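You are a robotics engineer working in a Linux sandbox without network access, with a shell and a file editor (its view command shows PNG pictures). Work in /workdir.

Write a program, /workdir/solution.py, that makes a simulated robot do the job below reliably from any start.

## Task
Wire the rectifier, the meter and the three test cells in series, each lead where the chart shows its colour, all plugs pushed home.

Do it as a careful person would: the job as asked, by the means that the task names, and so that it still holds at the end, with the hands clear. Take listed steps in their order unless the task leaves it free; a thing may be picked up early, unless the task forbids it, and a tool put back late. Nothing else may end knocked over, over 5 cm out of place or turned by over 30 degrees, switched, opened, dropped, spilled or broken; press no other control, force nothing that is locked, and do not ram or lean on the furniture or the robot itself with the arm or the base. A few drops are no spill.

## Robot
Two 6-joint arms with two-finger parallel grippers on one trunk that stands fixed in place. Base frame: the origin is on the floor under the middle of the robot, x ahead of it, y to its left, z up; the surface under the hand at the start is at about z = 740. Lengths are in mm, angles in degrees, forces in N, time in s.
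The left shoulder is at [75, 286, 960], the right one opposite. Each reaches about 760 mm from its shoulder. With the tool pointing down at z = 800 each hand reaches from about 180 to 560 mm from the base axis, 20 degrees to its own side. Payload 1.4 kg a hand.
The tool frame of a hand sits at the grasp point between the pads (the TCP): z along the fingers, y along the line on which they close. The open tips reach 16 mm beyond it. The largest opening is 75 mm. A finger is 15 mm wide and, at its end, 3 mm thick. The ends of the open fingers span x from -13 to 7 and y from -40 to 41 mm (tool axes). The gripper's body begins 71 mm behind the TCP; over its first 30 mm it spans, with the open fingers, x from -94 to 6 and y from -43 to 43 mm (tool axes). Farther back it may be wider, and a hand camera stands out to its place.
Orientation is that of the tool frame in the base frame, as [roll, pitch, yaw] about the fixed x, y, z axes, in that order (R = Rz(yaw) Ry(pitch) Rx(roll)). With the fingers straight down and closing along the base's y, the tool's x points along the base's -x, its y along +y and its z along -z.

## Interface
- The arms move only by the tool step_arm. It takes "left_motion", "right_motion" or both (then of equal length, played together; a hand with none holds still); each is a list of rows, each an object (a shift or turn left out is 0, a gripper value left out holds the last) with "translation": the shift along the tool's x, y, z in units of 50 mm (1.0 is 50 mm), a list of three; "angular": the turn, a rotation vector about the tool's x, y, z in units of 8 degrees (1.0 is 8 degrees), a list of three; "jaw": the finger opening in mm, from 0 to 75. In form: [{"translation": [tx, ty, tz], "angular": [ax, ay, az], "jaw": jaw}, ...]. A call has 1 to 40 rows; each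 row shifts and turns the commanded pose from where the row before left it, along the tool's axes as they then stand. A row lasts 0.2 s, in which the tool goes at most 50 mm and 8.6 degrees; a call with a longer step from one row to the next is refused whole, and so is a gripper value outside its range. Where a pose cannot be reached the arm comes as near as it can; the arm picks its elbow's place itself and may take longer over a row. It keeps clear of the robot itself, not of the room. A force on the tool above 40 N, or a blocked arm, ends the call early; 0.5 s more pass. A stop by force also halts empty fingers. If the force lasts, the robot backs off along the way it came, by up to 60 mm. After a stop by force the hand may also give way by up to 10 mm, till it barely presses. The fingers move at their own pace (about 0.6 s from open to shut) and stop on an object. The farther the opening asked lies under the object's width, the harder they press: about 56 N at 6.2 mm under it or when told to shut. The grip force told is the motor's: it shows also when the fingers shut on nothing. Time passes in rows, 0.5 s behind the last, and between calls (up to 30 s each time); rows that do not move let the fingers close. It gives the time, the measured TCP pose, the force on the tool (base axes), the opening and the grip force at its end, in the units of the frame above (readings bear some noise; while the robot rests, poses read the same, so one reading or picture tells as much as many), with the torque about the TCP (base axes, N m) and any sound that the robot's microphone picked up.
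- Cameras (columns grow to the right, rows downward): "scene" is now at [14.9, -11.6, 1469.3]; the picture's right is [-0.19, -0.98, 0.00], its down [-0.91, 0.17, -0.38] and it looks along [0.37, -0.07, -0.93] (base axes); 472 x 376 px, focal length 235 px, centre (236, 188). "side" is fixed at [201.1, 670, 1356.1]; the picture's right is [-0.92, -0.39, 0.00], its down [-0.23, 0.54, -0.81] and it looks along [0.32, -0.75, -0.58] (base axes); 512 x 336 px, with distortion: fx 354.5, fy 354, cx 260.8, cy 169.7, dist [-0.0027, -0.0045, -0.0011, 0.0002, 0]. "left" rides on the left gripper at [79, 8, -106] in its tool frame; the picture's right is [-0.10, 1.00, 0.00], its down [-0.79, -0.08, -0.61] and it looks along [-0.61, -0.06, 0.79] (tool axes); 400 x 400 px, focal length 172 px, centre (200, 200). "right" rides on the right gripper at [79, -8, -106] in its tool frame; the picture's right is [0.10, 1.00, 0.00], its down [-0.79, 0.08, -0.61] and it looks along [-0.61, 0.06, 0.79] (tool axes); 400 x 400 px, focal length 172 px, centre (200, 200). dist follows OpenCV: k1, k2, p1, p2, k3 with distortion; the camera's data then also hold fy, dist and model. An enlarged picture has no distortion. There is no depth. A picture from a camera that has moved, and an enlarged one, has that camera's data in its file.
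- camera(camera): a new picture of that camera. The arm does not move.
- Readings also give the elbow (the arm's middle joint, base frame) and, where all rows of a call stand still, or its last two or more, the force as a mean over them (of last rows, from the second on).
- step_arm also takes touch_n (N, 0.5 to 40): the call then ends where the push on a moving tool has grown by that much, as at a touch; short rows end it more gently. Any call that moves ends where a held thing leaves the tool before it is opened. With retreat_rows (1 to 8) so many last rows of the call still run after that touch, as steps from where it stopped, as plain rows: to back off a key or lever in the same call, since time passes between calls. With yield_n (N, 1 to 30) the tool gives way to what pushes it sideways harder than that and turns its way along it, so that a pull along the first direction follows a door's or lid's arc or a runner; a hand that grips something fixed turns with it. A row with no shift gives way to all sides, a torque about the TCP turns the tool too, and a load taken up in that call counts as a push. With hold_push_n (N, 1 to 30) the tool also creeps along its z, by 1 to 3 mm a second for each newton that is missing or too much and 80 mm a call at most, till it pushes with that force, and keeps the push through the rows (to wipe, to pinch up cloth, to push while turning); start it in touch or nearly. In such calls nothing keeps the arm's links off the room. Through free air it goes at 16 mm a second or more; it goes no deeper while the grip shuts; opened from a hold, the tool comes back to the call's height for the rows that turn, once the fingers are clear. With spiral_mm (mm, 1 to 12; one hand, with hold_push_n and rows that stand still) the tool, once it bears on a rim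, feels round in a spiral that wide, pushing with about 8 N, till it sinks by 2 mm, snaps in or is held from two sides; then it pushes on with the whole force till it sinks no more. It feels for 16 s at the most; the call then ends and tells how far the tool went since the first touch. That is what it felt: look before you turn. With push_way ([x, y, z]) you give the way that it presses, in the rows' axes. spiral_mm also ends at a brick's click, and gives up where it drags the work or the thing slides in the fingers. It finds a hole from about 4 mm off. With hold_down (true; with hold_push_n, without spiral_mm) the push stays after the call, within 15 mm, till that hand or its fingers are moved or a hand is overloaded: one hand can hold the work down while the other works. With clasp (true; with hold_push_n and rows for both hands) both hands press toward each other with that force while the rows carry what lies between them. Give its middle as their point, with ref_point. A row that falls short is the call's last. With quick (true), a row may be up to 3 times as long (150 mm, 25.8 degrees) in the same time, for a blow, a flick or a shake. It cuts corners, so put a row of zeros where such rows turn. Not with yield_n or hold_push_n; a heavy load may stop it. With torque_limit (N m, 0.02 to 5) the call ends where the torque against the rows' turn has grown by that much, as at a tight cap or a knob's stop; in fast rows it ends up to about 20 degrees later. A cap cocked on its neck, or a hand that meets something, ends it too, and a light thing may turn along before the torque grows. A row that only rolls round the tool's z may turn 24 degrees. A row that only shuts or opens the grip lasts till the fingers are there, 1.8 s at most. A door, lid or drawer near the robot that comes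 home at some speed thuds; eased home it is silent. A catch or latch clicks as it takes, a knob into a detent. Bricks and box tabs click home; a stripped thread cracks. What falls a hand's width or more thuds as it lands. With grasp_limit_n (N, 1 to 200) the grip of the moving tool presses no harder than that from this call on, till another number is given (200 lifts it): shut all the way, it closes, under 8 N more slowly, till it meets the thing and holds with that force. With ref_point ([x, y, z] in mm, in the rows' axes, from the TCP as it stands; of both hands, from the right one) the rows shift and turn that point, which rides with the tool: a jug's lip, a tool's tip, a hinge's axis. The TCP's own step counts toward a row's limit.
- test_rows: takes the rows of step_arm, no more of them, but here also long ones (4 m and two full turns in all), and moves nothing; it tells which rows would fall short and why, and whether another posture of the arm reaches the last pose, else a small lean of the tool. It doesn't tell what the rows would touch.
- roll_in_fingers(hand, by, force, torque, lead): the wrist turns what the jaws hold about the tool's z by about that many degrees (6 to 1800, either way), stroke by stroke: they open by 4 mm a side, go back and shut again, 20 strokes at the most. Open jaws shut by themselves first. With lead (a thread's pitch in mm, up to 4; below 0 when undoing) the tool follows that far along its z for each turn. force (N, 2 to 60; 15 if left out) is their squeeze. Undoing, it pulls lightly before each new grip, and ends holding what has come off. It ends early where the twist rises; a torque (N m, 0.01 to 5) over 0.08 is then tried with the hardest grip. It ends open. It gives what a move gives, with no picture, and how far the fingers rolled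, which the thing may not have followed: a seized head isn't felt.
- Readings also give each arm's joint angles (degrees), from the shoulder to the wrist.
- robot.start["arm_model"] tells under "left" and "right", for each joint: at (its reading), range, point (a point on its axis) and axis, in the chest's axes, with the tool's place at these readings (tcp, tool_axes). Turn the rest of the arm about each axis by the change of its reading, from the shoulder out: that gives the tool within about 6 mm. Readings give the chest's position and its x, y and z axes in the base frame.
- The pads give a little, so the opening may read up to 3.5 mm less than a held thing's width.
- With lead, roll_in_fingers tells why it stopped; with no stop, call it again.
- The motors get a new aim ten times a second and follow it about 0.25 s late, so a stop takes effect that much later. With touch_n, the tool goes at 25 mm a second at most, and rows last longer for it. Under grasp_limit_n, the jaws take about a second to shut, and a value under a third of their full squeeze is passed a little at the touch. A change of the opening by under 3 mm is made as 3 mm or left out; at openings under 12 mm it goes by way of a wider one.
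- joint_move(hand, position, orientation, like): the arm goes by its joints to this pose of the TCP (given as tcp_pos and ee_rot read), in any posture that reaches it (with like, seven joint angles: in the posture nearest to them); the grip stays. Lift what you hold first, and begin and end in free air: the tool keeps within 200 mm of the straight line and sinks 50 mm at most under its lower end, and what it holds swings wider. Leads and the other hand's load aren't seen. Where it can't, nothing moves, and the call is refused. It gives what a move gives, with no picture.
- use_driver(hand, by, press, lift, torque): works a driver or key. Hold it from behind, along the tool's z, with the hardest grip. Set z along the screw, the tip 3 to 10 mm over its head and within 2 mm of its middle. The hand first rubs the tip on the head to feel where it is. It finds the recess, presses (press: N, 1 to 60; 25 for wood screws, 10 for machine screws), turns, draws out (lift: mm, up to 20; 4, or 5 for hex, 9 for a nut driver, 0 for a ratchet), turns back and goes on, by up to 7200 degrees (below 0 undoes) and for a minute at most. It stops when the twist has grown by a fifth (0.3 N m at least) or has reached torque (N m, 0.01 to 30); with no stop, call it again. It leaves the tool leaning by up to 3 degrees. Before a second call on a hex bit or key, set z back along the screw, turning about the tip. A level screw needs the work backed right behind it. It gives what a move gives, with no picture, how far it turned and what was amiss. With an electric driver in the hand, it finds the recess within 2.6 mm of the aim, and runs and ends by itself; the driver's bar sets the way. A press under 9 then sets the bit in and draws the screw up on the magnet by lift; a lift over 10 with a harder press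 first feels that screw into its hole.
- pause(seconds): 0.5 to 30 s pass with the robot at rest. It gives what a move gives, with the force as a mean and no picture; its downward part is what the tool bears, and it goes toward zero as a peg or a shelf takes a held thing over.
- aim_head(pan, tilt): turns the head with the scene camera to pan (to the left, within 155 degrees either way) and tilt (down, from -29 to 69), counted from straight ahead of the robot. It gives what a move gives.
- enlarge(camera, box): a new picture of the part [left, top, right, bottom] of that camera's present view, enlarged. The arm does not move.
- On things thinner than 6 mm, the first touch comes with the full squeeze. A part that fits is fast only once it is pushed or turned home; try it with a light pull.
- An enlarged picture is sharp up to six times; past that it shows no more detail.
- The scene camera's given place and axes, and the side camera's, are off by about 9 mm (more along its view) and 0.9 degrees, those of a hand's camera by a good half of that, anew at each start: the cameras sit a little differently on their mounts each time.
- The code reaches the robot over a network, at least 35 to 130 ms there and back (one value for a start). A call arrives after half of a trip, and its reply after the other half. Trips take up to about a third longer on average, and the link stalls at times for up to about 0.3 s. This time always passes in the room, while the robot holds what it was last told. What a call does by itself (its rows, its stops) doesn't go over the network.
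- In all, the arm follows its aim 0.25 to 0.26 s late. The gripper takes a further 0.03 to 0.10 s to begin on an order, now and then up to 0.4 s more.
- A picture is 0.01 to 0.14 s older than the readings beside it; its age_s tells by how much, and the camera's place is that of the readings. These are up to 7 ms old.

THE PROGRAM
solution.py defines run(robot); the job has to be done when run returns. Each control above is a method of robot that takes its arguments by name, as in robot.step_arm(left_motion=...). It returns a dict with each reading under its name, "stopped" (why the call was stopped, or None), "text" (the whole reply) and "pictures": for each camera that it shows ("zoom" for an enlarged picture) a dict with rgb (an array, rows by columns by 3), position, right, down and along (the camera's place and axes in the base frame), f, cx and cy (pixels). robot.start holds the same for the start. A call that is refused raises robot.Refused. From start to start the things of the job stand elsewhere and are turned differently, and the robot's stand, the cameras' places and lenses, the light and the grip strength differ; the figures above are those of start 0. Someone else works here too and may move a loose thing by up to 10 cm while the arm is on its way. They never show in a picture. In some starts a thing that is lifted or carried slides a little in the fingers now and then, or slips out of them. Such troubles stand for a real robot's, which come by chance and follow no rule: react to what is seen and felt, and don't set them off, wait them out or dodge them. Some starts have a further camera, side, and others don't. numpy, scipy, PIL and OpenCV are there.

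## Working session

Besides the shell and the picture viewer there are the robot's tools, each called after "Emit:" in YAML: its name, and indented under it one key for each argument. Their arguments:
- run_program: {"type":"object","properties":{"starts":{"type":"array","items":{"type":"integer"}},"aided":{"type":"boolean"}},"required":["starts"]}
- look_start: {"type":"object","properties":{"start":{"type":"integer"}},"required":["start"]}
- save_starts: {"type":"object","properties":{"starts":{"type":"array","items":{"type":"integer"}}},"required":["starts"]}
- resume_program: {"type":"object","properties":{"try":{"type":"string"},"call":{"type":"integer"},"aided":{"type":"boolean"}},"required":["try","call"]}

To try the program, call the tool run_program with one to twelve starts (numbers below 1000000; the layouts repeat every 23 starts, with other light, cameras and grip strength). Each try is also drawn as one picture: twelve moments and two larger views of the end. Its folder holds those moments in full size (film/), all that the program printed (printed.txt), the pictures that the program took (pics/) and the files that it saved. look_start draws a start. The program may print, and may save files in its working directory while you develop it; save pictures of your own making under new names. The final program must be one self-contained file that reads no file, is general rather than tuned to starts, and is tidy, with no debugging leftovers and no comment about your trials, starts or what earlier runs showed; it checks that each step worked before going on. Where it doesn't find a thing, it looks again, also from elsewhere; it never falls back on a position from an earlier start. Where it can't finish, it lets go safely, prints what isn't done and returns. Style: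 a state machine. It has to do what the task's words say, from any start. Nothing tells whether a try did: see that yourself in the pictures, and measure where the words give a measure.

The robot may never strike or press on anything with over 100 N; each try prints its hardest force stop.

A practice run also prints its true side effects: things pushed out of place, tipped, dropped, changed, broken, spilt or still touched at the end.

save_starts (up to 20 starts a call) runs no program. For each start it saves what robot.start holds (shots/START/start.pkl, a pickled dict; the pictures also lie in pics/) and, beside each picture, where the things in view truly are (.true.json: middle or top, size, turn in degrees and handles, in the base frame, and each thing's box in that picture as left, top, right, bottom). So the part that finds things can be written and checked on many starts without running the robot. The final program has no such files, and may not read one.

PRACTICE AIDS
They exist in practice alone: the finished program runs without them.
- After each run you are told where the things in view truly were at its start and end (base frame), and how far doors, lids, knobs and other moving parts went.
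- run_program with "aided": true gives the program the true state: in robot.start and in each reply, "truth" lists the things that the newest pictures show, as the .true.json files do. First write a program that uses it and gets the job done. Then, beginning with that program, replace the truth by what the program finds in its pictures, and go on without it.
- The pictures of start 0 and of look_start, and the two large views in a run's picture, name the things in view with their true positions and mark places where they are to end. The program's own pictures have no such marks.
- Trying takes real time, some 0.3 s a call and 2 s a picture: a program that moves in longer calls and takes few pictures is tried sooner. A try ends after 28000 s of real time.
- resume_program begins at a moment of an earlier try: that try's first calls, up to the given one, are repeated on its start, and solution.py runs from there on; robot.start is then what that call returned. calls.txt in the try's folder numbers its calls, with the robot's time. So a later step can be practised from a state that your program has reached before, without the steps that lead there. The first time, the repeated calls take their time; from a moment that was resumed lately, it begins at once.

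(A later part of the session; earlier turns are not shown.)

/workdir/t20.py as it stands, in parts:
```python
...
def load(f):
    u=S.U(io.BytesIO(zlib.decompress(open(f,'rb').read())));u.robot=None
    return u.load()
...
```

Emit:
run_program:
  starts: [78,79,80,81,82,83,84,85]
  aided: true

```text
start 78: the program ran to its end; ended at 947 s after 609 calls; force stops 0; side effects: none; picture: runs/029_start78/film.png
truly, at the start (base frame, mm): red lead middle [419.0, 21.0, 743.0]; red plug middle [500.0, 54.0, 746.0], turned -92.0 degrees; red plug middle [498.0, -26.0, 746.0], turned -92.0 degrees; yellow lead middle [396.0, 284.0, 743.0]; yellow plug middle [485.0, 295.0, 746.0], turned -110.0 degrees; yellow plug middle [458.0, 219.0, 746.0], turned -110.0 degrees; green lead middle [391.0, -215.0, 743.0]; green plug middle [474.0, -184.0, 746.0], turned -97.0 degrees; green plug middle [465.0, -264.0, 746.0], turned -97.0 degrees; blue lead middle [314.0, -72.0, 743.0]; blue plug middle [379.0, -15.0, 746.0], turned -79.0 degrees; blue plug middle [404.0, -90.0, 746.0], turned -76.0 degrees; black lead middle [278.0, -7.0, 714.0]; black plug middle [478.0, -337.0, 746.0], turned -85.0 degrees; black plug middle [378.0, 367.0, 746.0], turned -72.0 degrees
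truly, at the end (base frame, mm): red lead middle [453.0, 217.0, 768.0]; red plug middle [530.0, 265.0, 780.0], turned -90.0 degrees; red plug middle [530.0, 160.0, 780.0], turned -90.0 degrees; yellow lead middle [454.0, 45.0, 769.0]; yellow plug middle [530.0, 100.0, 780.0], turned -90.0 degrees; yellow plug middle [530.0, -10.0, 780.0], turned -90.0 degrees; green lead middle [451.0, -110.0, 769.0]; green plug middle [530.0, -70.0, 780.0], turned -90.0 degrees; green plug middle [530.0, -150.0, 780.0], turned -90.0 degrees; blue lead middle [453.0, -251.0, 765.0]; blue plug middle [530.0, -210.0, 780.0], turned -90.0 degrees; blue plug middle [530.0, -290.0, 780.0], turned -90.0 degrees; black lead middle [345.0, -2.0, 751.0]; black plug middle [530.0, -350.0, 780.0], turned -90.0 degrees; black plug middle [530.0, 335.0, 780.0], turned -90.0 degrees
All plugs are home, as the chart shows them.

start 79: the program ran to its end; ended at 1160 s after 760 calls; force stops 1, the hardest at 40 N; side effects: none; picture: runs/029_start79/film.png
truly, at the start (base frame, mm): red lead middle [400.0, 28.0, 743.0]; red plug middle [489.0, 34.0, 746.0], turned -113.0 degrees; red plug middle [458.0, -40.0, 746.0], turned -113.0 degrees; yellow lead middle [366.0, 156.0, 743.0]; yellow plug middle [433.0, 215.0, 746.0], turned -75.0 degrees; yellow plug middle [453.0, 138.0, 746.0], turned -75.0 degrees; green lead middle [296.0, -360.0, 743.0]; green plug middle [345.0, -285.0, 746.0], turned -60.0 degrees; green plug middle [385.0, -354.0, 746.0], turned -60.0 degrees; blue lead middle [390.0, -121.0, 743.0]; blue plug middle [473.0, -88.0, 746.0], turned -95.0 degrees; blue plug middle [466.0, -168.0, 746.0], turned -95.0 degrees; black lead middle [303.0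, -77.0, 742.0]; black plug middle [411.0, -448.0, 746.0], turned -96.0 degrees; black plug middle [489.0, 263.0, 746.0], turned -96.0 degrees
truly, at the end (base frame, mm): red lead middle [454.0, 160.0, 765.0]; red plug middle [530.0, 215.0, 780.0], turned -91.0 degrees; red plug middle [530.0, 110.0, 780.0], turned -90.0 degrees; yellow lead middle [454.0, -7.0, 768.0]; yellow plug middle [530.0, 50.0, 780.0], turned -89.0 degrees; yellow plug middle [530.0, -60.0, 780.0], turned -90.0 degrees; green lead middle [452.0, -162.0, 766.0]; green plug middle [530.0, -120.0, 780.0], turned -90.0 degrees; green plug middle [530.0, -200.0, 780.0], turned -90.0 degrees; blue lead middle [452.0, -300.0, 768.0]; blue plug middle [530.0, -260.0, 780.0], turned -90.0 degrees; blue plug middle [530.0, -340.0, 780.0], turned -90.0 degrees; black lead middle [361.0, -51.0, 749.0]; black plug middle [530.0, -400.0, 780.0], turned -90.0 degrees; black plug middle [530.0, 285.0, 780.0], turned -90.0 degrees
All plugs are home, as the chart shows them.

start 80: the program ran to its end; ended at 1835 s after 1182 calls; force stops 1, the hardest at 40 N; side effects: none; picture: runs/029_start80/film.png
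truly, at the start (base frame, mm): red lead middle [337.0, 125.0, 743.0]; red plug middle [426.0, 113.0, 746.0], turned -125.0 degrees; red plug middle [381.0, 47.0, 746.0], turned -125.0 degrees; yellow lead middle [370.0, 245.0, 743.0]; yellow plug middle [450.0, 284.0, 746.0], turned -90.0 degrees; yellow plug middle [450.0, 204.0, 746.0], turned -90.0 degrees; green lead middle [298.0, -215.0, 743.0]; green plug middle [387.0, -226.0, 746.0], turned -124.0 degrees; green plug middle [342.0, -292.0, 746.0], turned -124.0 degrees; blue lead middle [331.0, -112.0, 743.0]; blue plug middle [412.0, -73.0, 746.0], turned -91.0 degrees; blue plug middle [411.0, -153.0, 746.0], turned -91.0 degrees; black lead middle [239.0, 0.0, 622.0]; black plug middle [301.0, -359.0, 746.0], turned -136.0 degrees; black plug middle [353.0, 327.0, 746.0], turned -61.0 degrees
truly, at the end (base frame, mm): red lead middle [454.0, 211.0, 767.0]; red plug middle [530.0, 265.0, 780.0], turned -90.0 degrees; red plug middle [530.0, 160.0, 780.0], turned -90.0 degrees; yellow lead middle [453.0, 44.0, 769.0]; yellow plug middle [530.0, 100.0, 780.0], turned -90.0 degrees; yellow plug middle [530.0, -10.0, 780.0], turned -90.0 degrees; green lead middle [452.0, -108.0, 766.0]; green plug middle [530.0, -70.0, 780.0], turned -90.0 degrees; green plug middle [530.0, -150.0, 780.0], turned -90.0 degrees; blue lead middle [456.0, -242.0, 765.0]; blue plug middle [530.0, -290.0, 780.0], turned -89.0 degrees; blue plug middle [530.0, -210.0, 780.0], turned 90.0 degrees; black lead middle [358.0, -4.0, 750.0]; black plug middle [530.0, -350.0, 780.0], turned -90.0 degrees; black plug middle [530.0, 335.0, 780.0], turned -90.0 degrees
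All plugs are home, as the chart shows them.

start 81: the program ran to its end; ended at 1108 s after 745 calls; force stops 0; side effects: none; picture: runs/029_start81/film.png
truly, at the start (base frame, mm): red lead middle [334.0, -40.0, 743.0]; red plug middle [421.0, -19.0, 746.0], turned -103.0 degrees; red plug middle [403.0, -97.0, 746.0], turned -103.0 degrees; yellow lead middle [278.0, 114.0, 743.0]; yellow plug middle [360.0, 147.0, 746.0], turned -94.0 degrees; yellow plug middle [354.0, 68.0, 746.0], turned -94.0 degrees; green lead middle [243.0, -409.0, 743.0]; green plug middle [326.0, -380.0, 746.0], turned -96.0 degrees; green plug middle [319.0, -459.0, 746.0], turned -97.0 degrees; blue lead middle [259.0, -233.0, 743.0]; blue plug middle [336.0, -187.0, 746.0], turned -86.0 degrees; blue plug middle [342.0, -267.0, 746.0], turned -86.0 degrees; black lead middle [202.0, -151.0, 639.0]; black plug middle [318.0, -487.0, 746.0], turned -112.0 degrees; black plug middle [301.0, 196.0, 746.0], turned -59.0 degrees
truly, at the end (base frame, mm): red lead middle [404.0, 64.0, 765.0]; red plug middle [480.0, 115.0, 780.0], turned -90.0 degrees; red plug middle [480.0, 10.0, 780.0], turned -91.0 degrees; yellow lead middle [405.0, -108.0, 764.0]; yellow plug middle [480.0, -50.0, 780.0], turned -90.0 degrees; yellow plug middle [480.0, -160.0, 780.0], turned -90.0 degrees; green lead middle [401.0, -260.0, 769.0]; green plug middle [480.0, -220.0, 780.0], turned -90.0 degrees; green plug middle [480.0, -300.0, 780.0], turned -90.0 degrees; blue lead middle [401.0, -398.0, 769.0]; blue plug middle [480.0, -360.0, 780.0], turned -90.0 degrees; blue plug middle [480.0, -440.0, 780.0], turned -90.0 degrees; black lead middle [392.0, -132.0,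 756.0]; black plug middle [479.0, -500.0, 780.0], turned -90.0 degrees; black plug middle [479.0, 185.0, 780.0], turned -90.0 degrees
All plugs are home, as the chart shows them.

start 82: the program ran to its end; ended at 1188 s after 756 calls; force stops 0; side effects: none; picture: runs/029_start82/film.png
truly, at the start (base frame, mm): red lead middle [384.0, -9.0, 743.0]; red plug middle [430.0, 67.0, 746.0], turned -58.0 degrees; red plug middle [473.0, -1.0, 746.0], turned -58.0 degrees; yellow lead middle [353.0, 234.0, 743.0]; yellow plug middle [441.0, 226.0, 746.0], turned -122.0 degrees; yellow plug middle [400.0, 158.0, 746.0], turned -122.0 degrees; green lead middle [330.0, -295.0, 743.0]; green plug middle [408.0, -250.0, 746.0], turned -86.0 degrees; green plug middle [413.0, -330.0, 746.0], turned -86.0 degrees; blue lead middle [304.0, -110.0, 743.0]; blue plug middle [392.0, -97.0, 746.0], turned -108.0 degrees; blue plug middle [368.0, -173.0, 746.0], turned -107.0 degrees; black lead middle [290.0, -29.0, 740.0]; black plug middle [394.0, -402.0, 746.0], turned -97.0 degrees; black plug middle [482.0, 307.0, 746.0], turned -97.0 degrees
truly, at the end (base frame, mm): red lead middle [454.0, 160.0, 766.0]; red plug middle [530.0, 215.0, 780.0], turned -90.0 degrees; red plug middle [530.0, 110.0, 780.0], turned -90.0 degrees; yellow lead middle [454.0, -5.0, 769.0]; yellow plug middle [530.0, 50.0, 780.0], turned -90.0 degrees; yellow plug middle [530.0, -60.0, 780.0], turned -90.0 degrees; green lead middle [452.0, -158.0, 767.0]; green plug middle [530.0, -120.0, 780.0], turned -90.0 degrees; green plug middle [530.0, -200.0, 780.0], turned -91.0 degrees; blue lead middle [452.0, -298.0, 766.0]; blue plug middle [530.0, -260.0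, 780.0], turned -90.0 degrees; blue plug middle [530.0, -340.0, 780.0], turned -90.0 degrees; black lead middle [383.0, -91.0, 749.0]; black plug middle [530.0, -400.0, 780.0], turned -90.0 degrees; black plug middle [530.0, 285.0, 780.0], turned -90.0 degrees
All plugs are home, as the chart shows them.

start 83: the program ran to its end; ended at 1105 s after 694 calls; force stops 0; side effects: none; picture: runs/029_start83/film.png
truly, at the start (base frame, mm): red lead middle [319.0, -51.0, 743.0]; red plug middle [397.0, -8.0, 746.0], turned -88.0 degrees; red plug middle [401.0, -88.0, 746.0], turned -88.0 degrees; yellow lead middle [375.0, 106.0, 743.0]; yellow plug middle [464.0, 106.0, 746.0], turned -116.0 degrees; yellow plug middle [429.0, 34.0, 746.0], turned -116.0 degrees; green lead middle [399.0, -409.0, 743.0]; green plug middle [450.0, -335.0, 746.0], turned -61.0 degrees; green plug middle [488.0, -405.0, 746.0], turned -61.0 degrees; blue lead middle [344.0, -162.0, 743.0]; blue plug middle [434.0, -162.0, 746.0], turned -117.0 degrees; blue plug middle [398.0, -233.0, 746.0], turned -116.0 degrees; black lead middle [281.0, -136.0, 725.0]; black plug middle [484.0, -466.0, 746.0], turned -81.0 degrees; black plug middle [373.0, 237.0, 746.0], turned -80.0 degrees
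truly, at the end (base frame, mm): red lead middle [453.0, 114.0, 770.0]; red plug middle [530.0, 165.0, 780.0], turned -90.0 degrees; red plug middle [530.0, 60.0, 780.0], turned -90.0 degrees; yellow lead middle [453.0, -55.0, 769.0]; yellow plug middle [530.0, 0.0, 780.0], turned -90.0 degrees; yellow plug middle [530.0, -110.0, 780.0], turned -90.0 degrees; green lead middle [451.0, -210.0, 770.0]; green plug middle [530.0, -170.0, 780.0], turned -90.0 degrees; green plug middle [530.0, -250.0, 780.0], turned -90.0 degrees; blue lead middle [452.0, -352.0, 767.0]; blue plug middle [530.0, -310.0, 780.0], turned -90.0 degrees; blue plug middle [530.0, -390.0, 780.0], turned -90.0 degrees; black lead middle [347.0, -117.0, 750.0]; black plug middle [530.0, -450.0, 780.0], turned -90.0 degrees; black plug middle [530.0, 235.0, 780.0], turned -90.0 degrees
All plugs are home, as the chart shows them.

start 84: the program ran to its end; ended at 1095 s after 699 calls; force stops 1, the hardest at 40 N; side effects: none; picture: runs/029_start84/film.png
truly, at the start (base frame, mm): red lead middle [311.0, 2.0, 743.0]; red plug middle [358.0, 78.0, 746.0], turned -58.0 degrees; red plug middle [401.0, 11.0, 746.0], turned -58.0 degrees; yellow lead middle [415.0, 73.0, 743.0]; yellow plug middle [495.0, 113.0, 746.0], turned -90.0 degrees; yellow plug middle [496.0, 33.0, 746.0], turned -90.0 degrees; green lead middle [406.0, -341.0, 743.0]; green plug middle [492.0, -316.0, 746.0], turned -100.0 degrees; green plug middle [478.0, -395.0, 746.0], turned -100.0 degrees; blue lead middle [348.0, -192.0, 743.0]; blue plug middle [405.0, -123.0, 746.0], turned -67.0 degrees; blue plug middle [437.0, -197.0, 746.0], turned -66.0 degrees; black lead middle [246.0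, -67.0, 640.0]; black plug middle [376.0, -398.0, 746.0], turned -112.0 degrees; black plug middle [343.0, 271.0, 746.0], turned -69.0 degrees
truly, at the end (base frame, mm): red lead middle [453.0, 163.0, 770.0]; red plug middle [530.0, 215.0, 780.0], turned -90.0 degrees; red plug middle [530.0, 110.0, 780.0], turned -90.0 degrees; yellow lead middle [454.0, -5.0, 769.0]; yellow plug middle [530.0, 50.0, 780.0], turned -90.0 degrees; yellow plug middle [530.0, -60.0, 780.0], turned -90.0 degrees; green lead middle [451.0, -160.0, 769.0]; green plug middle [530.0, -120.0, 780.0], turned -90.0 degrees; green plug middle [530.0, -200.0, 780.0], turned -90.0 degrees; blue lead middle [451.0, -300.0, 769.0]; blue plug middle [530.0, -260.0, 780.0], turned -90.0 degrees; blue plug middle [530.0, -340.0, 780.0], turned -90.0 degrees; black lead middle [346.0, -52.0, 752.0]; black plug middle [530.0, -400.0, 780.0], turned -91.0 degrees; black plug middle [530.0, 285.0, 780.0], turned -90.0 degrees
All plugs are home, as the chart shows them.

start 85: the program ran to its end; ended at 1056 s after 648 calls; force stops 0; side effects: none; picture: runs/029_start85/film.png
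truly, at the start (base frame, mm): red lead middle [369.0, 33.0, 743.0]; red plug middle [444.0, 81.0, 746.0], turned -84.0 degrees; red plug middle [453.0, 2.0, 746.0], turned -84.0 degrees; yellow lead middle [411.0, 282.0, 743.0]; yellow plug middle [498.0, 319.0, 746.0], turned -101.0 degrees; yellow plug middle [482.0, 240.0, 746.0], turned -101.0 degrees; green lead middle [304.0, -232.0, 746.0]; green plug middle [387.0, -233.0, 746.0], turned -118.0 degrees; green plug middle [369.0, -290.0, 746.0], turned -107.0 degrees; blue lead middle [330.0, -131.0, 743.0]; blue plug middle [410.0, -92.0, 746.0], turned -90.0 degrees; blue plug middle [410.0, -172.0, 746.0], turned -90.0 degrees; black lead middle [292.0, -55.0, 741.0]; black plug middle [480.0, -392.0, 746.0], turned -83.0 degrees; black plug middle [395.0, 318.0, 746.0], turned -83.0 degrees
truly, at the end (base frame, mm): red lead middle [453.0, 163.0, 768.0]; red plug middle [530.0, 215.0, 780.0], turned -90.0 degrees; red plug middle [530.0, 110.0, 780.0], turned -90.0 degrees; yellow lead middle [454.0, -15.0, 770.0]; yellow plug middle [530.0, 50.0, 780.0], turned -90.0 degrees; yellow plug middle [530.0, -60.0, 780.0], turned -90.0 degrees; green lead middle [452.0, -159.0, 768.0]; green plug middle [530.0, -120.0, 780.0], turned -90.0 degrees; green plug middle [530.0, -200.0, 780.0], turned -90.0 degrees; blue lead middle [452.0, -300.0, 768.0]; blue plug middle [530.0, -260.0, 780.0], turned -90.0 degrees; blue plug middle [530.0, -340.0, 780.0], turned -90.0 degrees; black lead middle [347.0, -57.0, 749.0]; black plug middle [530.0, -400.0, 780.0], turned -90.0 degrees; black plug middle [530.0, 285.0, 780.0], turned -90.0 degrees
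All plugs are home, as the chart shows them.
```

```bash
cd /workdir; for d in runs/029_*; do echo "$d plans $(grep -c '^plan' $d/log.txt) pushes $(grep -c '^ push' $d/log.txt) drawouts $(grep -c '== DRAW_OUT' $d/log.txt) $(tail -1 $d/log.txt)"; grep -h 'TROUBLE\|INJECT\|FAULTS\|!!' $d/log.txt | grep -v "snap'\] None\|injected slip" | cut -c1-130; done
```

```text
runs/029_start78 plans 14 pushes 22 drawouts 2 END real 1356 sim 947 snap 96
FAULTS ['hang', 'last', 'black']
INJECT last
  !! right ['heard: thud'] None
INJECT hang
  !! right ['heard: thud'] None
runs/029_start79 plans 14 pushes 26 drawouts 8 END real 1799 sim 1160 snap 122
FAULTS ['lower', 'line', 'hang']
INJECT lower
  !! right ['heard: thud'] None
INJECT hang
  !! right ['heard: thud'] None
  !! left [] stopped in row 1 (left hand): the force on the tool passed its limit at 40 N (the readings are from after the stop); 
INJECT line
runs/029_start80 plans 32 pushes 34 drawouts 11 END real 2601 sim 1835 snap 172
TROUBLE PICK the black plug is not where it was
  !! right [] stopped in row 7 (right hand): the force on the tool passed its limit at 40 N (the readings are from after the stop)
TROUBLE PICK the right arm stopped in row 7 (right hand): the force on the tool passed its limit at 40 N (the readings are from af
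FAULTS ['hang', 'line', 'unplug']
INJECT line
INJECT hang
  !! right ['heard: thud'] None
INJECT unplug
  !! right ['heard: pop'] None
TROUBLE LINE_UP the blue plug sits badly in the fingers
TROUBLE PICK the blue plug is not where it was
TROUBLE LINE_UP the blue plug sits badly in the fingers
TROUBLE PLAN no loose plug is both in sight and in reach
  !! right ['heard: pop'] None
TROUBLE LINE_UP the blue plug sits badly in the fingers
TROUBLE LINE_UP the blue plug sits badly in the fingers
TROUBLE LINE_UP the blue plug sits badly in the fingers
TROUBLE LINE_UP the blue plug sits badly in the fingers
TROUBLE LINE_UP the blue plug sits badly in the fingers
TROUBLE LINE_UP the blue plug sits badly in the fingers
runs/029_start81 plans 18 pushes 28 drawouts 0 END real 1793 sim 1108 snap 103
FAULTS ['lift', 'black', 'hang']
INJECT black
TROUBLE CARRY the left arm falls short of its way
INJECT lift
  !! left ['heard: thud'] None
INJECT hang
  !! left ['heard: thud'] None
TROUBLE CARRY the left arm falls short of its way
runs/029_start82 plans 16 pushes 35 drawouts 4 END real 1700 sim 1188 snap 112
FAULTS ['unplug', 'last', 'black']
INJECT black
  !! right ['heard: thud'] None
INJECT last
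  !! left ['heard: thud'] None
INJECT unplug
  !! right ['heard: pop'] None
runs/029_start83 plans 15 pushes 29 drawouts 5 END real 1665 sim 1105 snap 106
FAULTS ['line', 'hang', 'black']
INJECT line
INJECT hang
  !! left ['heard: thud'] None
INJECT black
  !! left ['heard: thud'] None
runs/029_start84 plans 17 pushes 30 drawouts 4 END real 1615 sim 1095 snap 113
  !! right [] stopped in row 1 (right hand): the force on the tool passed its limit at 40 N (the readings are from after the stop)
TROUBLE PICK the right hand does not hold a plug by its body (21.3 mm)
FAULTS ['black', 'lower', 'last']
INJECT black
  !! left ['heard: thud'] None
INJECT lower
  !! right ['heard: thud'] None
INJECT last
  !! right ['heard: thud'] None
runs/029_start85 plans 14 pushes 28 drawouts 2 END real 1456 sim 1056 snap 96
FAULTS ['black', 'lower', 'lift']
INJECT lift
  !! left ['heard: thud'] None
INJECT lower
INJECT black
```

```bash
cd /workdir; for s in 79 80 84; do echo "--- $s"; grep -B7 -A3 'passed its limit' runs/029_start$s/log.txt | cut -c1-190; done
```

```text
--- 79
  move left [ 517.39  376.75 1070.  ] err [-0.47  0.98  2.25] [ 0.35 -0.09  0.13] sag [ 0.14  0.26 -0.18  0.09  0.19  0.21] w 9.90
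  move left [427.39 423.74 802.  ] err [-3.28 -0.2  -1.27] [ 0.07 -0.31  0.26] sag [ 0.15  0.21  0.09 -0.14  0.07  0.17] w 9.90
== LAY_DOWN call 460 real 1098 sim 700 snap 80
  move left [436.99 423.74 774.85] err [-3.32 -0.62 -0.83] [ 0.01 -0.31 -0.04] sag [ 0.19  0.27 -0.1  -0.12  0.04  0.13] w 9.90
  move left [436.99 423.74 774.85] err [-3.23 -0.72 -1.03] [-0.03 -0.31  0.04] sag [ 0.2   0.36 -0.31 -0.11  0.02  0.18] w 9.90
  move left [436.99 423.74 774.85] err [-1.52 -0.42 -1.47] [-0.19 -0.3  -0.04] sag [ 0.22  0.44 -0.51 -0.1   0.01  0.21] w 9.90
  move left [436.99 423.74 756.85] err [2.9  1.75 4.98] [ 0.22  0.58 -0.02] sag [ 0.24  0.39 -0.53 -0.15  0.05  0.27] w 9.90
  !! left [] stopped in row 1 (left hand): the force on the tool passed its limit at 40 N (the readings are from after the stop); the commanded pose is now the measured one
  move left [440.41 422.67 811.76] err [ 2.09 -0.15 -2.01] [ 0.17 -0.12 -0.15] sag [ 0.24  0.39 -0.53 -0.15  0.05  0.27] w 19.70
== SURVEY call 466 real 1109 sim 708 snap 80
  move left [ 260.  460. 1000.] err [ 3.19 -4.21  0.99] [0.22 0.39 0.75] sag [ 0.15  0.17 -0.38 -0.09 -0.07  0.25] w 19.70
--- 80
  move left [344.37 323.03 760.19] err [-0.2  -0.01  1.29] [ 0.03  0.1  -0.07] sag [ 0.03  0.08 -0.27 -0.07 -0.01  0.09] w 29.90
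 grip Grip(colour='black', tip=array([-24.71,   0.  ,  34.56]), tilt=np.float64(38.92487709456587)) 10.20
  move right [ 291.53 -349.25  826.3 ] err [0.19 0.3  2.28] [0.2  0.08 0.04] sag [ 0.1   0.02 -0.2   0.2   0.07  0.01] w 49.60
 refind shift [ 0.85 -0.26  0.  ] yaw 0.00 score 0.86 | true-est [-0.2  0.8 -1.5] dyaw 0 tilt 90 estpitch 0
  move right [ 291.93 -350.04  794.3 ] err [-0.93  0.09  1.09] [ 0.08 -0.05  0.1 ] sag [ 0.09  0.28 -0.14 -0.05  0.1   0.05] w 29.60
 refind shift [ 0.79 -1.09  0.  ] yaw 0.00 score 0.85 | true-est [ 0.1  2.1 -1.5] dyaw 0 tilt 90 estpitch 0
  move right [ 291.68 -351.37  772.3 ] err [ 0.09  0.32 -0.32] [0.15 0.03 0.17] sag [ 0.1   0.52 -0.17 -0.24  0.14  0.1 ] w 29.60
  !! right [] stopped in row 7 (right hand): the force on the tool passed its limit at 40 N (the readings are from after the stop); the commanded pose is now the measured one
  move right [ 291.68 -351.37  753.3 ] err [-0.72  0.07  6.98] [-0.01 -0.17  0.08] sag [ 0.08  0.47 -0.21 -0.13  0.16  0.16] w 29.60
TROUBLE PICK the right arm stopped in row 7 (right hand): the force on the tool passed its limit at 40 N (the readings are from after the stop); the commanded pose is now the measured one
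== RECOVER call 104 real 168 sim 127 snap 26
  move left [ 260.  460. 1000.] err [ 1.21 -0.4   0.12] [0.03 0.52 0.1 ] sag [ 0.03  0.08 -0.27 -0.07 -0.01  0.09] w 30.20
  move right [ 260.   -455.74 1000.  ] err [ 3.45 -1.35 -1.53] [ 0.05 -0.02 -0.19] sag [ 0.08  0.47 -0.21 -0.13  0.16  0.16] w 29.60
--- 84
 refind shift [-0.44 -0.14  0.  ] yaw 1.50 score 0.83 | true-est [-0.9  1.  -1.5] dyaw -1 tilt 90 estpitch 0
  move right [ 364.33 -394.15  794.3 ] err [-1.05 -0.62 -0.42] [ 0.08 -0.07 -0.03] sag [-0.05  0.09  0.16 -0.35  0.14 -0.09] w 29.60
 refind shift [ 0.29 -0.78  0.  ] yaw 0.00 score 0.87 | true-est [-0.9  1.8 -1.5] dyaw -1 tilt 90 estpitch 0
  move right [ 364.32 -394.98  772.3 ] err [-1.04  0.09 -0.63] [-0.12 -0.07 -0.03] sag [ 0.05  0.1   0.1  -0.32  0.23 -0.03] w 29.60
  move right [ 364.32 -394.98  753.3 ] err [-2.    0.63  6.08] [-0.13  0.03  0.21] sag [ 0.04  0.08  0.04 -0.27  0.19 -0.05] w 29.60
 touch 5 above target [-2.    0.63  6.08] floor 743.08
  move right [ 362.32 -394.35  758.38] err [0.21 0.29 1.7 ] [-0.  0.  0.] sag [ 0.04  0.08  0.04 -0.27  0.19 -0.05] w 29.60
  !! right [] stopped in row 1 (right hand): the force on the tool passed its limit at 40 N (the readings are from after the stop); the commanded pose is now the measured one
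TROUBLE PICK the right hand does not hold a plug by its body (21.3 mm)
== RECOVER call 103 real 163 sim 114 snap 25
  move left [ 260.  460. 1000.] err [-2.58 -1.48  4.75] [0.62 0.65 0.11] sag [-0.17  0.27 -0.04 -0.34 -0.12 -0.29] w 29.60
```

View /workdir/runs/029_start81/film.png

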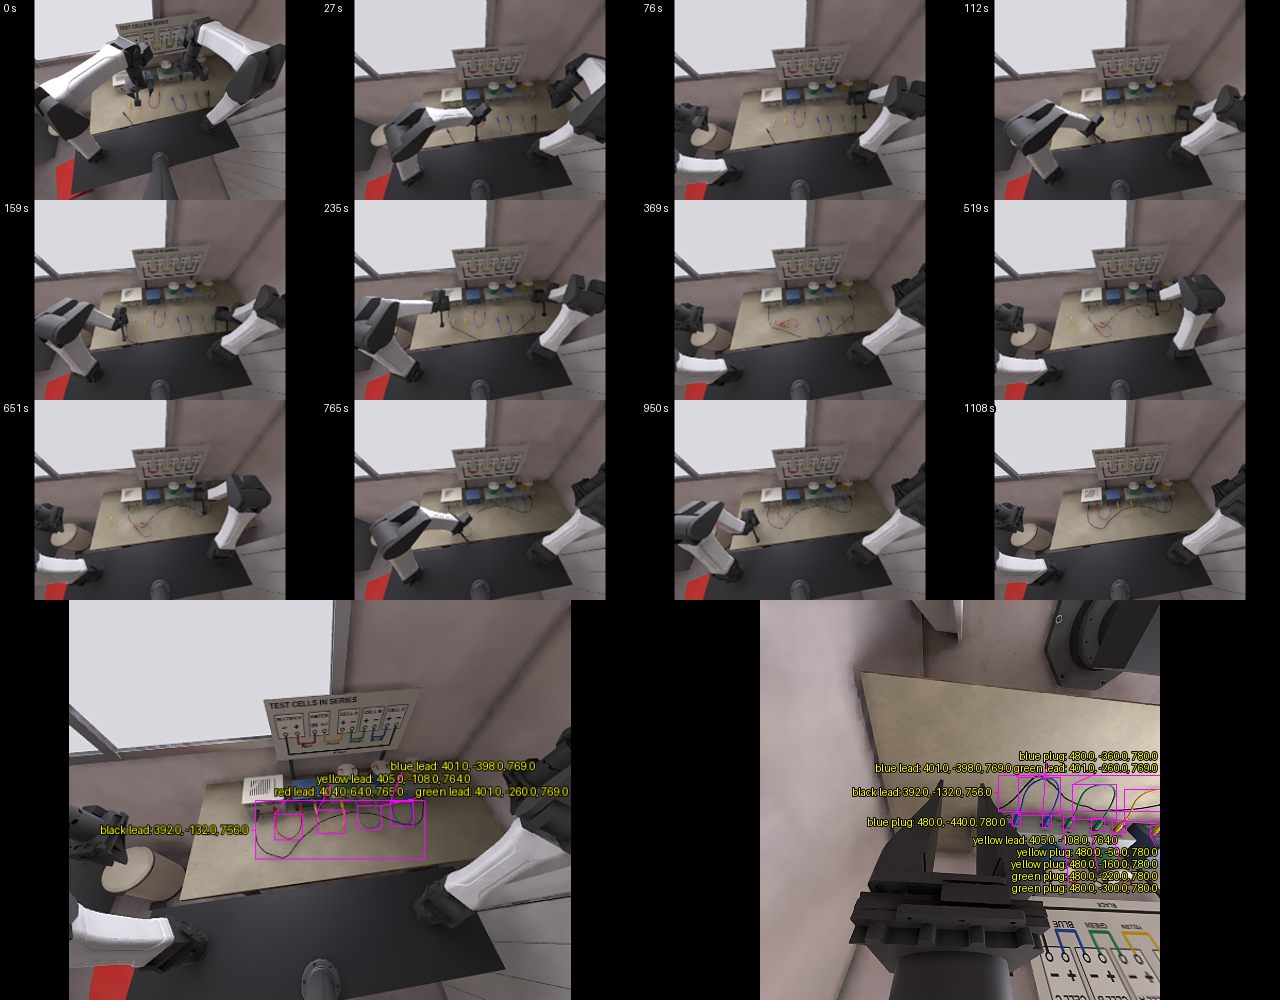

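```bash
cd /workdir; grep '^ seat [09] \|^plan\|INJECT\|TROUBLE\|TEXT' runs/029_start81/log.txt | cut -c1-260 | awk '/^ seat/{printf "%s:%s ",$2,$5;next}{print "\n"$0}' | grep -v '^$'
```

```text
plan left black [  -9. -193.] 30 -> 0.00 0 rest 0 0 cost 2.25 tilt 38.00 skew 24 jaw 30.00
plan right black [ 671. -177.] -22 -> 685.00 9 rest 0 0 cost 1.56 tilt 38.00 skew 12 jaw 21.00
INJECT black
TEXT right_elbow: [135.9, -372.9, 1209.9] / left joints allow a turn about the tool's z of: [0.0, -40.0] / chest position: [-0.1, -0.0, 959.9] / chest axes: [[1.0, 0.0, 0.0], [0.0, 1.0, 0.0], [0.0, 0.0, 1.0]] / head pan, tilt: [-7.9, 55.9]
TROUBLE CARRY the left arm falls short of its way
plan left black [ -31. -100.] 10 -> 0.00 0 rest 0 0 cost 0.00 tilt 38.00 skew 0 jaw 30.00
plan right black [ 669. -177.] -20 -> 685.00 9 rest 0 0 cost 1.56 tilt 38.00 skew 12 jaw 21.00
0:17.34 9:16.88 
plan left red [203. -75.] -14 -> -140.00 None rest 1 0.00 cost 4.55 tilt 38.00 skew 0 jaw 30.00
INJECT lift
TROUBLE CARRY injected slip
0:17.35 9:16.82 
plan left red [ 179. -219.] -106 -> -58.00 None rest -1 0.00 cost 3.74 tilt 38.00 skew 0 jaw 30.00
INJECT hang
TROUBLE CARRY injected slip
0:17.39 9:16.91 
plan right blue [ 452. -153.] 4 -> 817.00 None rest -1 0.00 cost 16.52 tilt 38.00 skew 0 jaw 30.00
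0:17.33 9:16.81 
plan left yellow [  37. -135.] -3 -> -140.00 None rest 1 0.00 cost 19.30 tilt 38.00 skew 0 jaw 30.00
0:17.22 9:16.80 
plan right green [ 643. -176.] -8 -> 485.00 6 rest -1 0.00 cost 6.02 tilt 38.00 skew 0 jaw 30.00
0:17.25 9:16.87 
plan right green [388. -84.] 33 -> 405.00 5 rest 0 0 cost 0.00 tilt 38.00 skew 0 jaw 30.00
0:17.25 9:16.81 
plan right blue [758. -86.] -9 -> 545.00 7 rest 1 0.00 cost 7.01 tilt 38.00 skew 0 jaw 30.00
0:17.24 9:16.77 
plan right blue [632. -92.] -26 -> 625.00 8 rest 0 0 cost 2.50 tilt 38.00 skew 0 jaw 30.00
0:17.29 9:16.73 
plan left red [  48. -179.] 38 -> 70.00 1 rest 1 0.00 cost 24.89 tilt 38.00 skew 0 jaw 21.00
TEXT right_elbow: [141.1, -403.0, 1200.0] / left joints allow a turn about the tool's z of: [0.0, -20.0] / chest position: [-0.1, -0.0, 959.9] / chest axes: [[1.0, 0.0, 0.0], [0.0, 1.0, 0.0], [0.0, 0.0, 1.0]] / head pan, tilt: [-7.9, 55.9]
TROUBLE CARRY the left arm falls short of its way
0:17.25 9:16.68 
plan left red [ 24. -89.] -10 -> 70.00 1 rest 1 0.00 cost 24.73 tilt 38.00 skew 0 jaw 30.00
0:17.31 9:16.71 
plan left red [165. -88.] -28 -> 175.00 2 rest 0 0 cost 2.43 tilt 38.00 skew 0 jaw 30.00
0:17.27 9:16.70 
plan left yellow [-110. -110.] 24 -> 265.91 None rest -1 0.00 cost 41.46 tilt 42.00 skew 0 jaw 30.00
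0:17.24 9:16.77 
plan right yellow [269. -89.] 6 -> 345.00 4 rest -1 0.00 cost 18.73 tilt 38.00 skew 0 jaw 30.00
0:17.29 9:16.70 
plan right yellow [267. -88.] -3 -> 235.00 3 rest 0 0 cost 12.50 tilt 38.00 skew 0 jaw 30.00
0:17.26 9:16.67 
```

```bash
cd /workdir; sed -n '/INJECT unplug/,$p' runs/029_start80/log.txt | grep '^plan\|TROUBLE\|^ fit_grip\|^ refind\|^ grip\|^bench\|lying' | sed 's/np.float[0-9]*//g; s/unseen set() standing \[\]//' | cut -c1-150 | head -90
```

```text
plan right green from 6 -> 485.00 None rest -1
 grip Grip(colour='green', tip=array([-25.63,   0.  ,  34.6 ]), tilt=(38.100833009643324)) 9.80
bench  ('red', [286, -164], -34, 0.85) ('red', [220, -119], -34, 0.85) ('yellow', [51, -95], 0, 0.84) ('yellow', [131, -95], 0, 0.84) ('green', [416, 
 lying on yellow 3 {'red': np.int64(0), 'green': np.int64(0), 'blue': np.int64(0), 'black': np.int64(128)}
plan right green [ 416. -100.] -2 -> 405.00 5 rest 1 0.00 cost 2.23 tilt 38.00 skew 0 jaw 30.00
 refind shift [-2.72  0.61  0.  ] yaw 0.00 score 0.82 | true-est [ 2.8 -0.1 -1.4] dyaw 0 tilt 90 estpitch 0
 refind shift [ 0.1  -1.66  0.  ] yaw 0.00 score 0.80 | true-est [ 2.7  1.5 -1.4] dyaw 0 tilt 90 estpitch 0
 grip Grip(colour='green', tip=array([-24.33,  -0.  ,  34.34]), tilt=(38.40011203035428)) 9.80
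 fit_grip [ 2.    0.   -0.92] tilt 38.40 39.30 score 0.79 | true-est [-1.2  1.6 -0.3] dyaw -0 tilt 90 estpitch -1
 grip Grip(colour='green', tip=array([-25.38,  -0.  ,  34.42]), tilt=(37.978940070023334)) 9.80
 grip Grip(colour='green', tip=array([-25.93,  -0.  ,  34.56]), tilt=(38.07425665121152)) 9.80
bench  ('red', [286, -164], -34, 0.85) ('red', [220, -119], -34, 0.85) ('yellow', [51, -95], 0, 0.84) ('yellow', [131, -95], 0, 0.84) ('green', [496, 
 lying on yellow 3 {'red': np.int64(0), 'green': np.int64(0), 'blue': np.int64(0), 'black': np.int64(128)}
plan right green [496. -85.] -22 -> 485.00 6 rest 0 0 cost 0.23 tilt 38.00 skew 0 jaw 30.00
 refind shift [-1.29 -0.26  0.  ] yaw 0.00 score 0.82 | true-est [ 0.5 -0.1 -0.8] dyaw -0 tilt 89 estpitch 0
 refind shift [-1.31  0.13  0.  ] yaw 0.00 score 0.79 | true-est [ 1.7 -0.8 -0.8] dyaw -0 tilt 89 estpitch 0
 grip Grip(colour='green', tip=array([-22.94,  -0.  ,  33.42]), tilt=(38.15900243207484)) 10.30
 fit_grip [ 2.95  0.   -1.33] tilt 38.16 41.16 score 0.76 | true-est [ 0.8  2.  -0.6] dyaw -2 tilt 88 estpitch -3
 fit_grip [0. 0. 0.] tilt 41.16 41.16 score 0.76 | true-est [-0.4  2.1 -0.5] dyaw 0 tilt 91 estpitch 0
 fit_grip [0. 0. 0.] tilt 41.16 41.16 score 0.75 | true-est [ 0.9  0.1 -0.2] dyaw 1 tilt 91 estpitch 0
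 grip Grip(colour='green', tip=array([-26.38,  -0.  ,  34.06]), tilt=(37.823754876209165)) 9.80
 grip Grip(colour='green', tip=array([-25.75,   0.  ,  34.23]), tilt=(38.20738690562348)) 9.80
bench  ('red', [286, -164], -34, 0.85) ('red', [220, -118], -34, 0.85) ('yellow', [131, -95], 0, 0.84) ('yellow', [51, -95], 0, 0.84) ('blue', [819, -
 lying on yellow 3 {'red': np.int64(0), 'green': np.int64(0), 'blue': np.int64(0), 'black': np.int64(127)}
plan right blue [ 819. -101.] -2 -> 625.00 8 rest -1 0.00 cost 3.52 tilt 38.00 skew 0 jaw 30.00
 refind shift [2.63 1.34 0.  ] yaw 0.00 score 0.87 | true-est [-2.8 -0.2 -0.6] dyaw -180 tilt 92 estpitch 0
 refind shift [ 2.26 -0.64  0.  ] yaw 0.00 score 0.85 | true-est [-5.   0.4 -0.6] dyaw -180 tilt 92 estpitch 0
 grip Grip(colour='blue', tip=array([-25.12,  -0.  ,  34.45]), tilt=(37.84057658762675)) 9.80
 fit_grip [-2.    0.35  0.15] tilt 37.84 37.24 score 0.63 | true-est [-3.   0.5  0.1] dyaw -180 tilt 92 estpitch 0
 grip Grip(colour='blue', tip=array([-25.93,  -0.  ,  34.62]), tilt=(37.90384072744237)) 9.80
bench  ('red', [286, -164], -34, 0.85) ('red', [220, -119], -34, 0.85) ('yellow', [131, -95], 0, 0.84) ('yellow', [51, -95], 0, 0.84) ('blue', [571, -
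 lying on yellow 3 {'red': np.int64(0), 'green': np.int64(0), 'blue': np.int64(0), 'black': np.int64(128)}
plan right blue [571. -77.] 126 -> 545.00 7 rest 0 0 cost 2.93 tilt 38.00 skew -24 jaw 30.00
 refind shift [ 7.18 -1.    0.  ] yaw 7.50 score 0.55 | true-est [-0.7 -2.7  2.9] dyaw 170 tilt 70 estpitch 0
 refind shift [1.04 1.4  0.  ] yaw -6.00 score 0.39 | true-est [ 0.8 -2.7  2.9] dyaw 176 tilt 70 estpitch 0
 grip Grip(colour='blue', tip=array([-26.08,   0.  ,  34.8 ]), tilt=(38.13328579231775)) 10.10
 fit_grip [0.88 1.1  5.36] tilt 38.13 33.33 score 0.36 | true-est [-1.5  1.   1.2] dyaw -178 tilt 71 estpitch 5
TROUBLE LINE_UP the blue plug sits badly in the fingers
bench  ('red', [286, -164], -34, 0.85) ('red', [220, -119], -34, 0.85) ('yellow', [131, -95], 0, 0.84) ('yellow', [51, -95], 0, 0.84) ('blue', [559, -
 lying on yellow 3 {'red': np.int64(0), 'green': np.int64(0), 'blue': np.int64(0), 'black': np.int64(126)}
plan right blue [559. -76.] 104 -> 545.00 7 rest 0 0 cost 8.68 tilt 38.00 skew 0 jaw 30.00
 refind shift [-1.53 20.18  0.  ] yaw 6.00 score 0.00 | true-est [14.1 10.3  7.6] dyaw 146 tilt 61 estpitch 0
TROUBLE PICK the blue plug is not where it was
bench  ('red', [286, -164], -34, 0.85) ('red', [220, -119], -34, 0.85) ('yellow', [131, -95], 0, 0.84) ('yellow', [51, -95], 0, 0.84) ('blue', [559, -
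 lying on yellow 3 {'red': np.int64(0), 'green': np.int64(0), 'blue': np.int64(0), 'black': np.int64(132)}
plan right blue [559. -76.] 104 -> 545.00 7 rest 0 0 cost 17.02 tilt 38.00 skew -12 jaw 30.00
 refind shift [6.5  6.76 0.  ] yaw 0.00 score 0.36 | true-est [ 2.6 -0.7  7.6] dyaw 152 tilt 61 estpitch 0
 refind shift [ 9.   -2.99  0.  ] yaw 3.00 score 0.53 | true-est [  2.  -10.1   7.6] dyaw 150 tilt 61 estpitch 0
 grip Grip(colour='blue', tip=array([-26.65,   0.  ,  34.93]), tilt=(38.0617902887723)) 10.50
 fit_grip [ 0.45 -1.1  11.61] tilt 38.06 27.56 score 0.22 | true-est [-12.6   0.8   1.8] dyaw 163 tilt 62 estpitch 11
TROUBLE LINE_UP the blue plug sits badly in the fingers
bench  ('red', [286, -164], -34, 0.85) ('red', [220, -119], -34, 0.85) ('yellow', [131, -95], 0, 0.84) ('yellow', [51, -95], 0, 0.83) ('blue', [594, -
 lying on yellow 3 {'red': np.int64(0), 'green': np.int64(0), 'blue': np.int64(0), 'black': np.int64(130)}
plan left red [ 220. -119.] -34 -> -140.00 None rest 1 0.00 cost 3.99 tilt 38.00 skew 0 jaw 30.00
 refind shift [-0.8 -0.3  0. ] yaw 0.00 score 0.88 | true-est [ 0.   0.4 -2.9] dyaw -0 tilt 90 estpitch 0
 refind shift [-0.82  0.46  0.  ] yaw 0.00 score 0.88 | true-est [ 0.4 -0.4 -2.9] dyaw -0 tilt 90 estpitch 0
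 grip Grip(colour='red', tip=array([-25.3 ,   0.  ,  33.64]), tilt=(38.036579960266096)) 9.90
bench  ('red', [-68, -93], 3, 0.83) ('red', [-141, -94], -3, 0.81) ('yellow', [51, -95], 0, 0.84) ('yellow', [131, -95], 0, 0.84) ('blue', [594, -34],
 lying on yellow 3 {'red': np.int64(0), 'green': np.int64(0), 'blue': np.int64(0), 'black': np.int64(136)}
plan left yellow [ 51. -95.] 0 -> 235.00 3 rest 1 0.00 cost 15.97 tilt 42.00 skew 0 jaw 30.00
 refind shift [-3.84  0.17  0.  ] yaw 0.00 score 0.82 | true-est [ 2.4 -0.1 -4.2] dyaw 0 tilt 90 estpitch 0
 refind shift [-2.41 -0.07  0.  ] yaw 0.00 score 0.82 | true-est [ 4.8  0.  -4.2] dyaw 0 tilt 90 estpitch 0
 grip Grip(colour='yellow', tip=array([-23.79,  -0.  ,  36.71]), tilt=(42.58488659816088)) 9.80
 fit_grip [ 2.97  0.35 -1.98] tilt 42.58 44.98 score 0.76 | true-est [ 0.2 -1.6 -1.5] dyaw -1 tilt 90 estpitch -2
 fit_grip [ 1.   0.  -0.2] tilt 44.98 44.98 score 0.73 | true-est [ 0.2 -0.1 -1.8] dyaw 0 tilt 92 estpitch 0
 grip Grip(colour='yellow', tip=array([-24.02,   0.  ,  36.53]), tilt=(42.08379880589111)) 9.80
bench  ('red', [-68, -93], 2, 0.83) ('red', [-141, -94], -3, 0.82) ('yellow', [333, -77], -28, 0.83) ('blue', [594, -34], 105, 0.83)
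plan right yellow [333. -77.] -28 -> 345.00 4 rest 0 0 cost 4.52 tilt 38.00 skew 0 jaw 30.00
 refind shift [-1.93 -0.43  0.  ] yaw 0.00 score 0.86 | true-est [ 0.4  0.4 -1.5] dyaw -0 tilt 90 estpitch 0
 refind shift [ 0.45 -0.23  0.  ] yaw 0.00 score 0.87 | true-est [ 0.1  0.8 -1.5] dyaw -0 tilt 90 estpitch 0
 grip Grip(colour='yellow', tip=array([-25.94,  -0.  ,  34.96]), tilt=(38.05091868539493)) 10.40
 fit_grip [-1.    0.    0.25] tilt 38.05 38.65 score 0.83 | true-est [ 0.1  2.  -1.4] dyaw 0 tilt 90 estpitch -0
 fit_grip [0. 0. 0.] tilt 38.65 38.65 score 0.83 | true-est [ 2.  -0.9 -0.8] dyaw -0 tilt 91 estpitch 0
 fit_grip [0. 0. 0.] tilt 38.65 38.65 score 0.83 | true-est [ 1.3 -1.  -1.2] dyaw -0 tilt 91 estpitch 0
 fit_grip [0. 0. 0.] tilt 38.65 38.65 score 0.83 | true-est [ 1.6 -0.3 -0.8] dyaw -0 tilt 91 estpitch 0
 fit_grip [-0.    0.    0.35] tilt 38.65 38.05 score 0.82 | true-est [ 1.3 -0.6 -1.2] dyaw 0 tilt 91 estpitch 1
 grip Grip(colour='yellow', tip=array([-25.68,  -0.  ,  34.6 ]), tilt=(37.796274513612296)) 9.80
 grip Grip(colour='yellow', tip=array([-25.63,  -0.  ,  34.23]), tilt=(38.26490660229121)) 9.80
bench  ('red', [-68, -93], 2, 0.83) ('red', [-141, -94], -3, 0.81) ('blue', [594, -34], 105, 0.83)
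plan left red [-68. -93.] 2 -> 175.00 2 rest -1 0.00 cost 2.41 tilt 38.00 skew 0 jaw 30.00
 refind shift [-2.38  0.25  0.  ] yaw 0.00 score 0.82 | true-est [ 1.6  0.5 -3.1] dyaw 0 tilt 90 estpitch 0
 refind shift [-1.07  0.25  0.  ] yaw 0.00 score 0.83 | true-est [ 2.6  0.3 -3.1] dyaw 0 tilt 90 estpitch 0
 grip Grip(colour='red', tip=array([-26.87,   0.  ,  34.53]), tilt=(37.67105024720784)) 9.80
 fit_grip [ 0.98  0.25 -1.61] tilt 37.67 39.77 score 0.78 | true-est [ 2.1  1.1 -2. ] dyaw 0 tilt 90 estpitch -2
 fit_grip [0. 0. 0.] tilt 39.77 39.77 score 0.79 | true-est [ 0.6 -0.3 -2.2] dyaw 0 tilt 92 estpitch -0
 grip Grip(colour='red', tip=array([-26.15,   0.  ,  34.1 ]), tilt=(37.95395283654026)) 9.80
bench  ('red', [82, -71], 15, 0.82) ('blue', [594, -34], 105, 0.83)
plan left red [ 82. -71.] 15 -> 70.00 1 rest 0 0 cost 0.57 tilt 38.00 skew 0 jaw 30.00
 refind shift [-3.2   0.78  0.  ] yaw 1.50 score 0.84 | true-est [ 2.6  0.7 -3.2] dyaw 0 tilt 89 estpitch 0
 refind shift [-1.1   1.01  0.  ] yaw 0.00 score 0.82 | true-est [ 4.   0.  -3.2] dyaw 0 tilt 89 estpitch 0
```

```bash
cd /workdir; cat > t34.py <<'E'
import pickle,glob,collections,numpy as np,sys
C=collections.Counter()
for f in sorted(glob.glob('runs/02[89]_*/dump.pkl')):
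    D=pickle.load(open(f,'rb'))[0];seen={}
    for r in D:
        if r[0]=='view':
            for t in r[5]:
                c=t['centre']
                if t['name'].endswith('plug') and abs(c[2]-780)<.6 and (abs(c[0]-480)<1.6 or abs(c[0]-530)<1.6): seen[(t['name'],round(c[1]/5))]=c[0]
    for k,x in seen.items(): C[round((x-480+25)%50-25,1)]+=1
    if 'start81' in f: print(seen)
print(sorted(C.items()))
E
python3 t34.py; sed -n '/INJECT unplug/,$p' runs/029_start80/log.txt | grep '^plan\|TROUBLE\|== PLAN' | cut -c1-110 | grep -A1 -B1 'blue' | grep -v '^--' | awk '/== PLAN/{s=$NF;next}{print s": "$0}'
```

```text
{('black plug', 37): 479.0, ('black plug', -100): 479.0, ('green plug', -60): 480.0, ('green plug', -44): 480.0, ('blue plug', -72): 480.0, ('blue plug', -88): 480.0, ('red plug', 23): 480.0, ('red plug', 2): 480.0, ('yellow plug', -32): 480.0}
[(-1.0, 2), (0.0, 179)]
77: plan right blue [ 819. -101.] -2 -> 625.00 8 rest -1 0.00 cost 3.52 tilt 38.00 skew 0 jaw 30.00
82: plan right blue [571. -77.] 126 -> 545.00 7 rest 0 0 cost 2.93 tilt 38.00 skew -24 jaw 30.00
82: TROUBLE LINE_UP the blue plug sits badly in the fingers
85: plan right blue [559. -76.] 104 -> 545.00 7 rest 0 0 cost 8.68 tilt 38.00 skew 0 jaw 30.00
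85: TROUBLE PICK the blue plug is not where it was
87: plan right blue [559. -76.] 104 -> 545.00 7 rest 0 0 cost 17.02 tilt 38.00 skew -12 jaw 30.00
87: TROUBLE LINE_UP the blue plug sits badly in the fingers
141: plan right blue from 8 -> 625.00 None rest -1
142: plan right blue [ 612. -104.] 72 -> 625.00 8 rest -1 0.00 cost 26.88 tilt 38.00 skew 0 jaw 30.00
142: TROUBLE LINE_UP the blue plug sits badly in the fingers
147: plan right blue [632. -94.] 12 -> 625.00 8 rest -1 0.00 cost 5.33 tilt 38.00 skew 0 jaw 30.00
147: TROUBLE LINE_UP the blue plug sits badly in the fingers
150: plan right blue [541. -81.] 4 -> 545.00 7 rest 1 0.00 cost 7.06 tilt 38.00 skew 0 jaw 30.00
155: plan right blue [620. -80.] 9 -> 625.00 8 rest 0 0 cost 0.45 tilt 38.00 skew 0 jaw 30.00
155: TROUBLE LINE_UP the blue plug sits badly in the fingers
158: plan right blue [628. -88.] 0 -> 625.00 8 rest 0 0 cost 19.29 tilt 38.00 skew 12 jaw 30.00
158: TROUBLE LINE_UP the blue plug sits badly in the fingers
161: plan right blue [628. -91.] -2 -> 625.00 8 rest 0 0 cost 26.27 tilt 38.00 skew -12 jaw 30.00
161: TROUBLE LINE_UP the blue plug sits badly in the fingers
164: plan right blue [628. -87.] 0 -> 625.00 8 rest 0 0 cost 34.73 tilt 42.00 skew 0 jaw 30.00
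164: TROUBLE LINE_UP the blue plug sits badly in the fingers
167: plan right blue [628. -88.] 0 -> 625.00 8 rest 0 0 cost 42.73 tilt 34.00 skew 0 jaw 30.00
```

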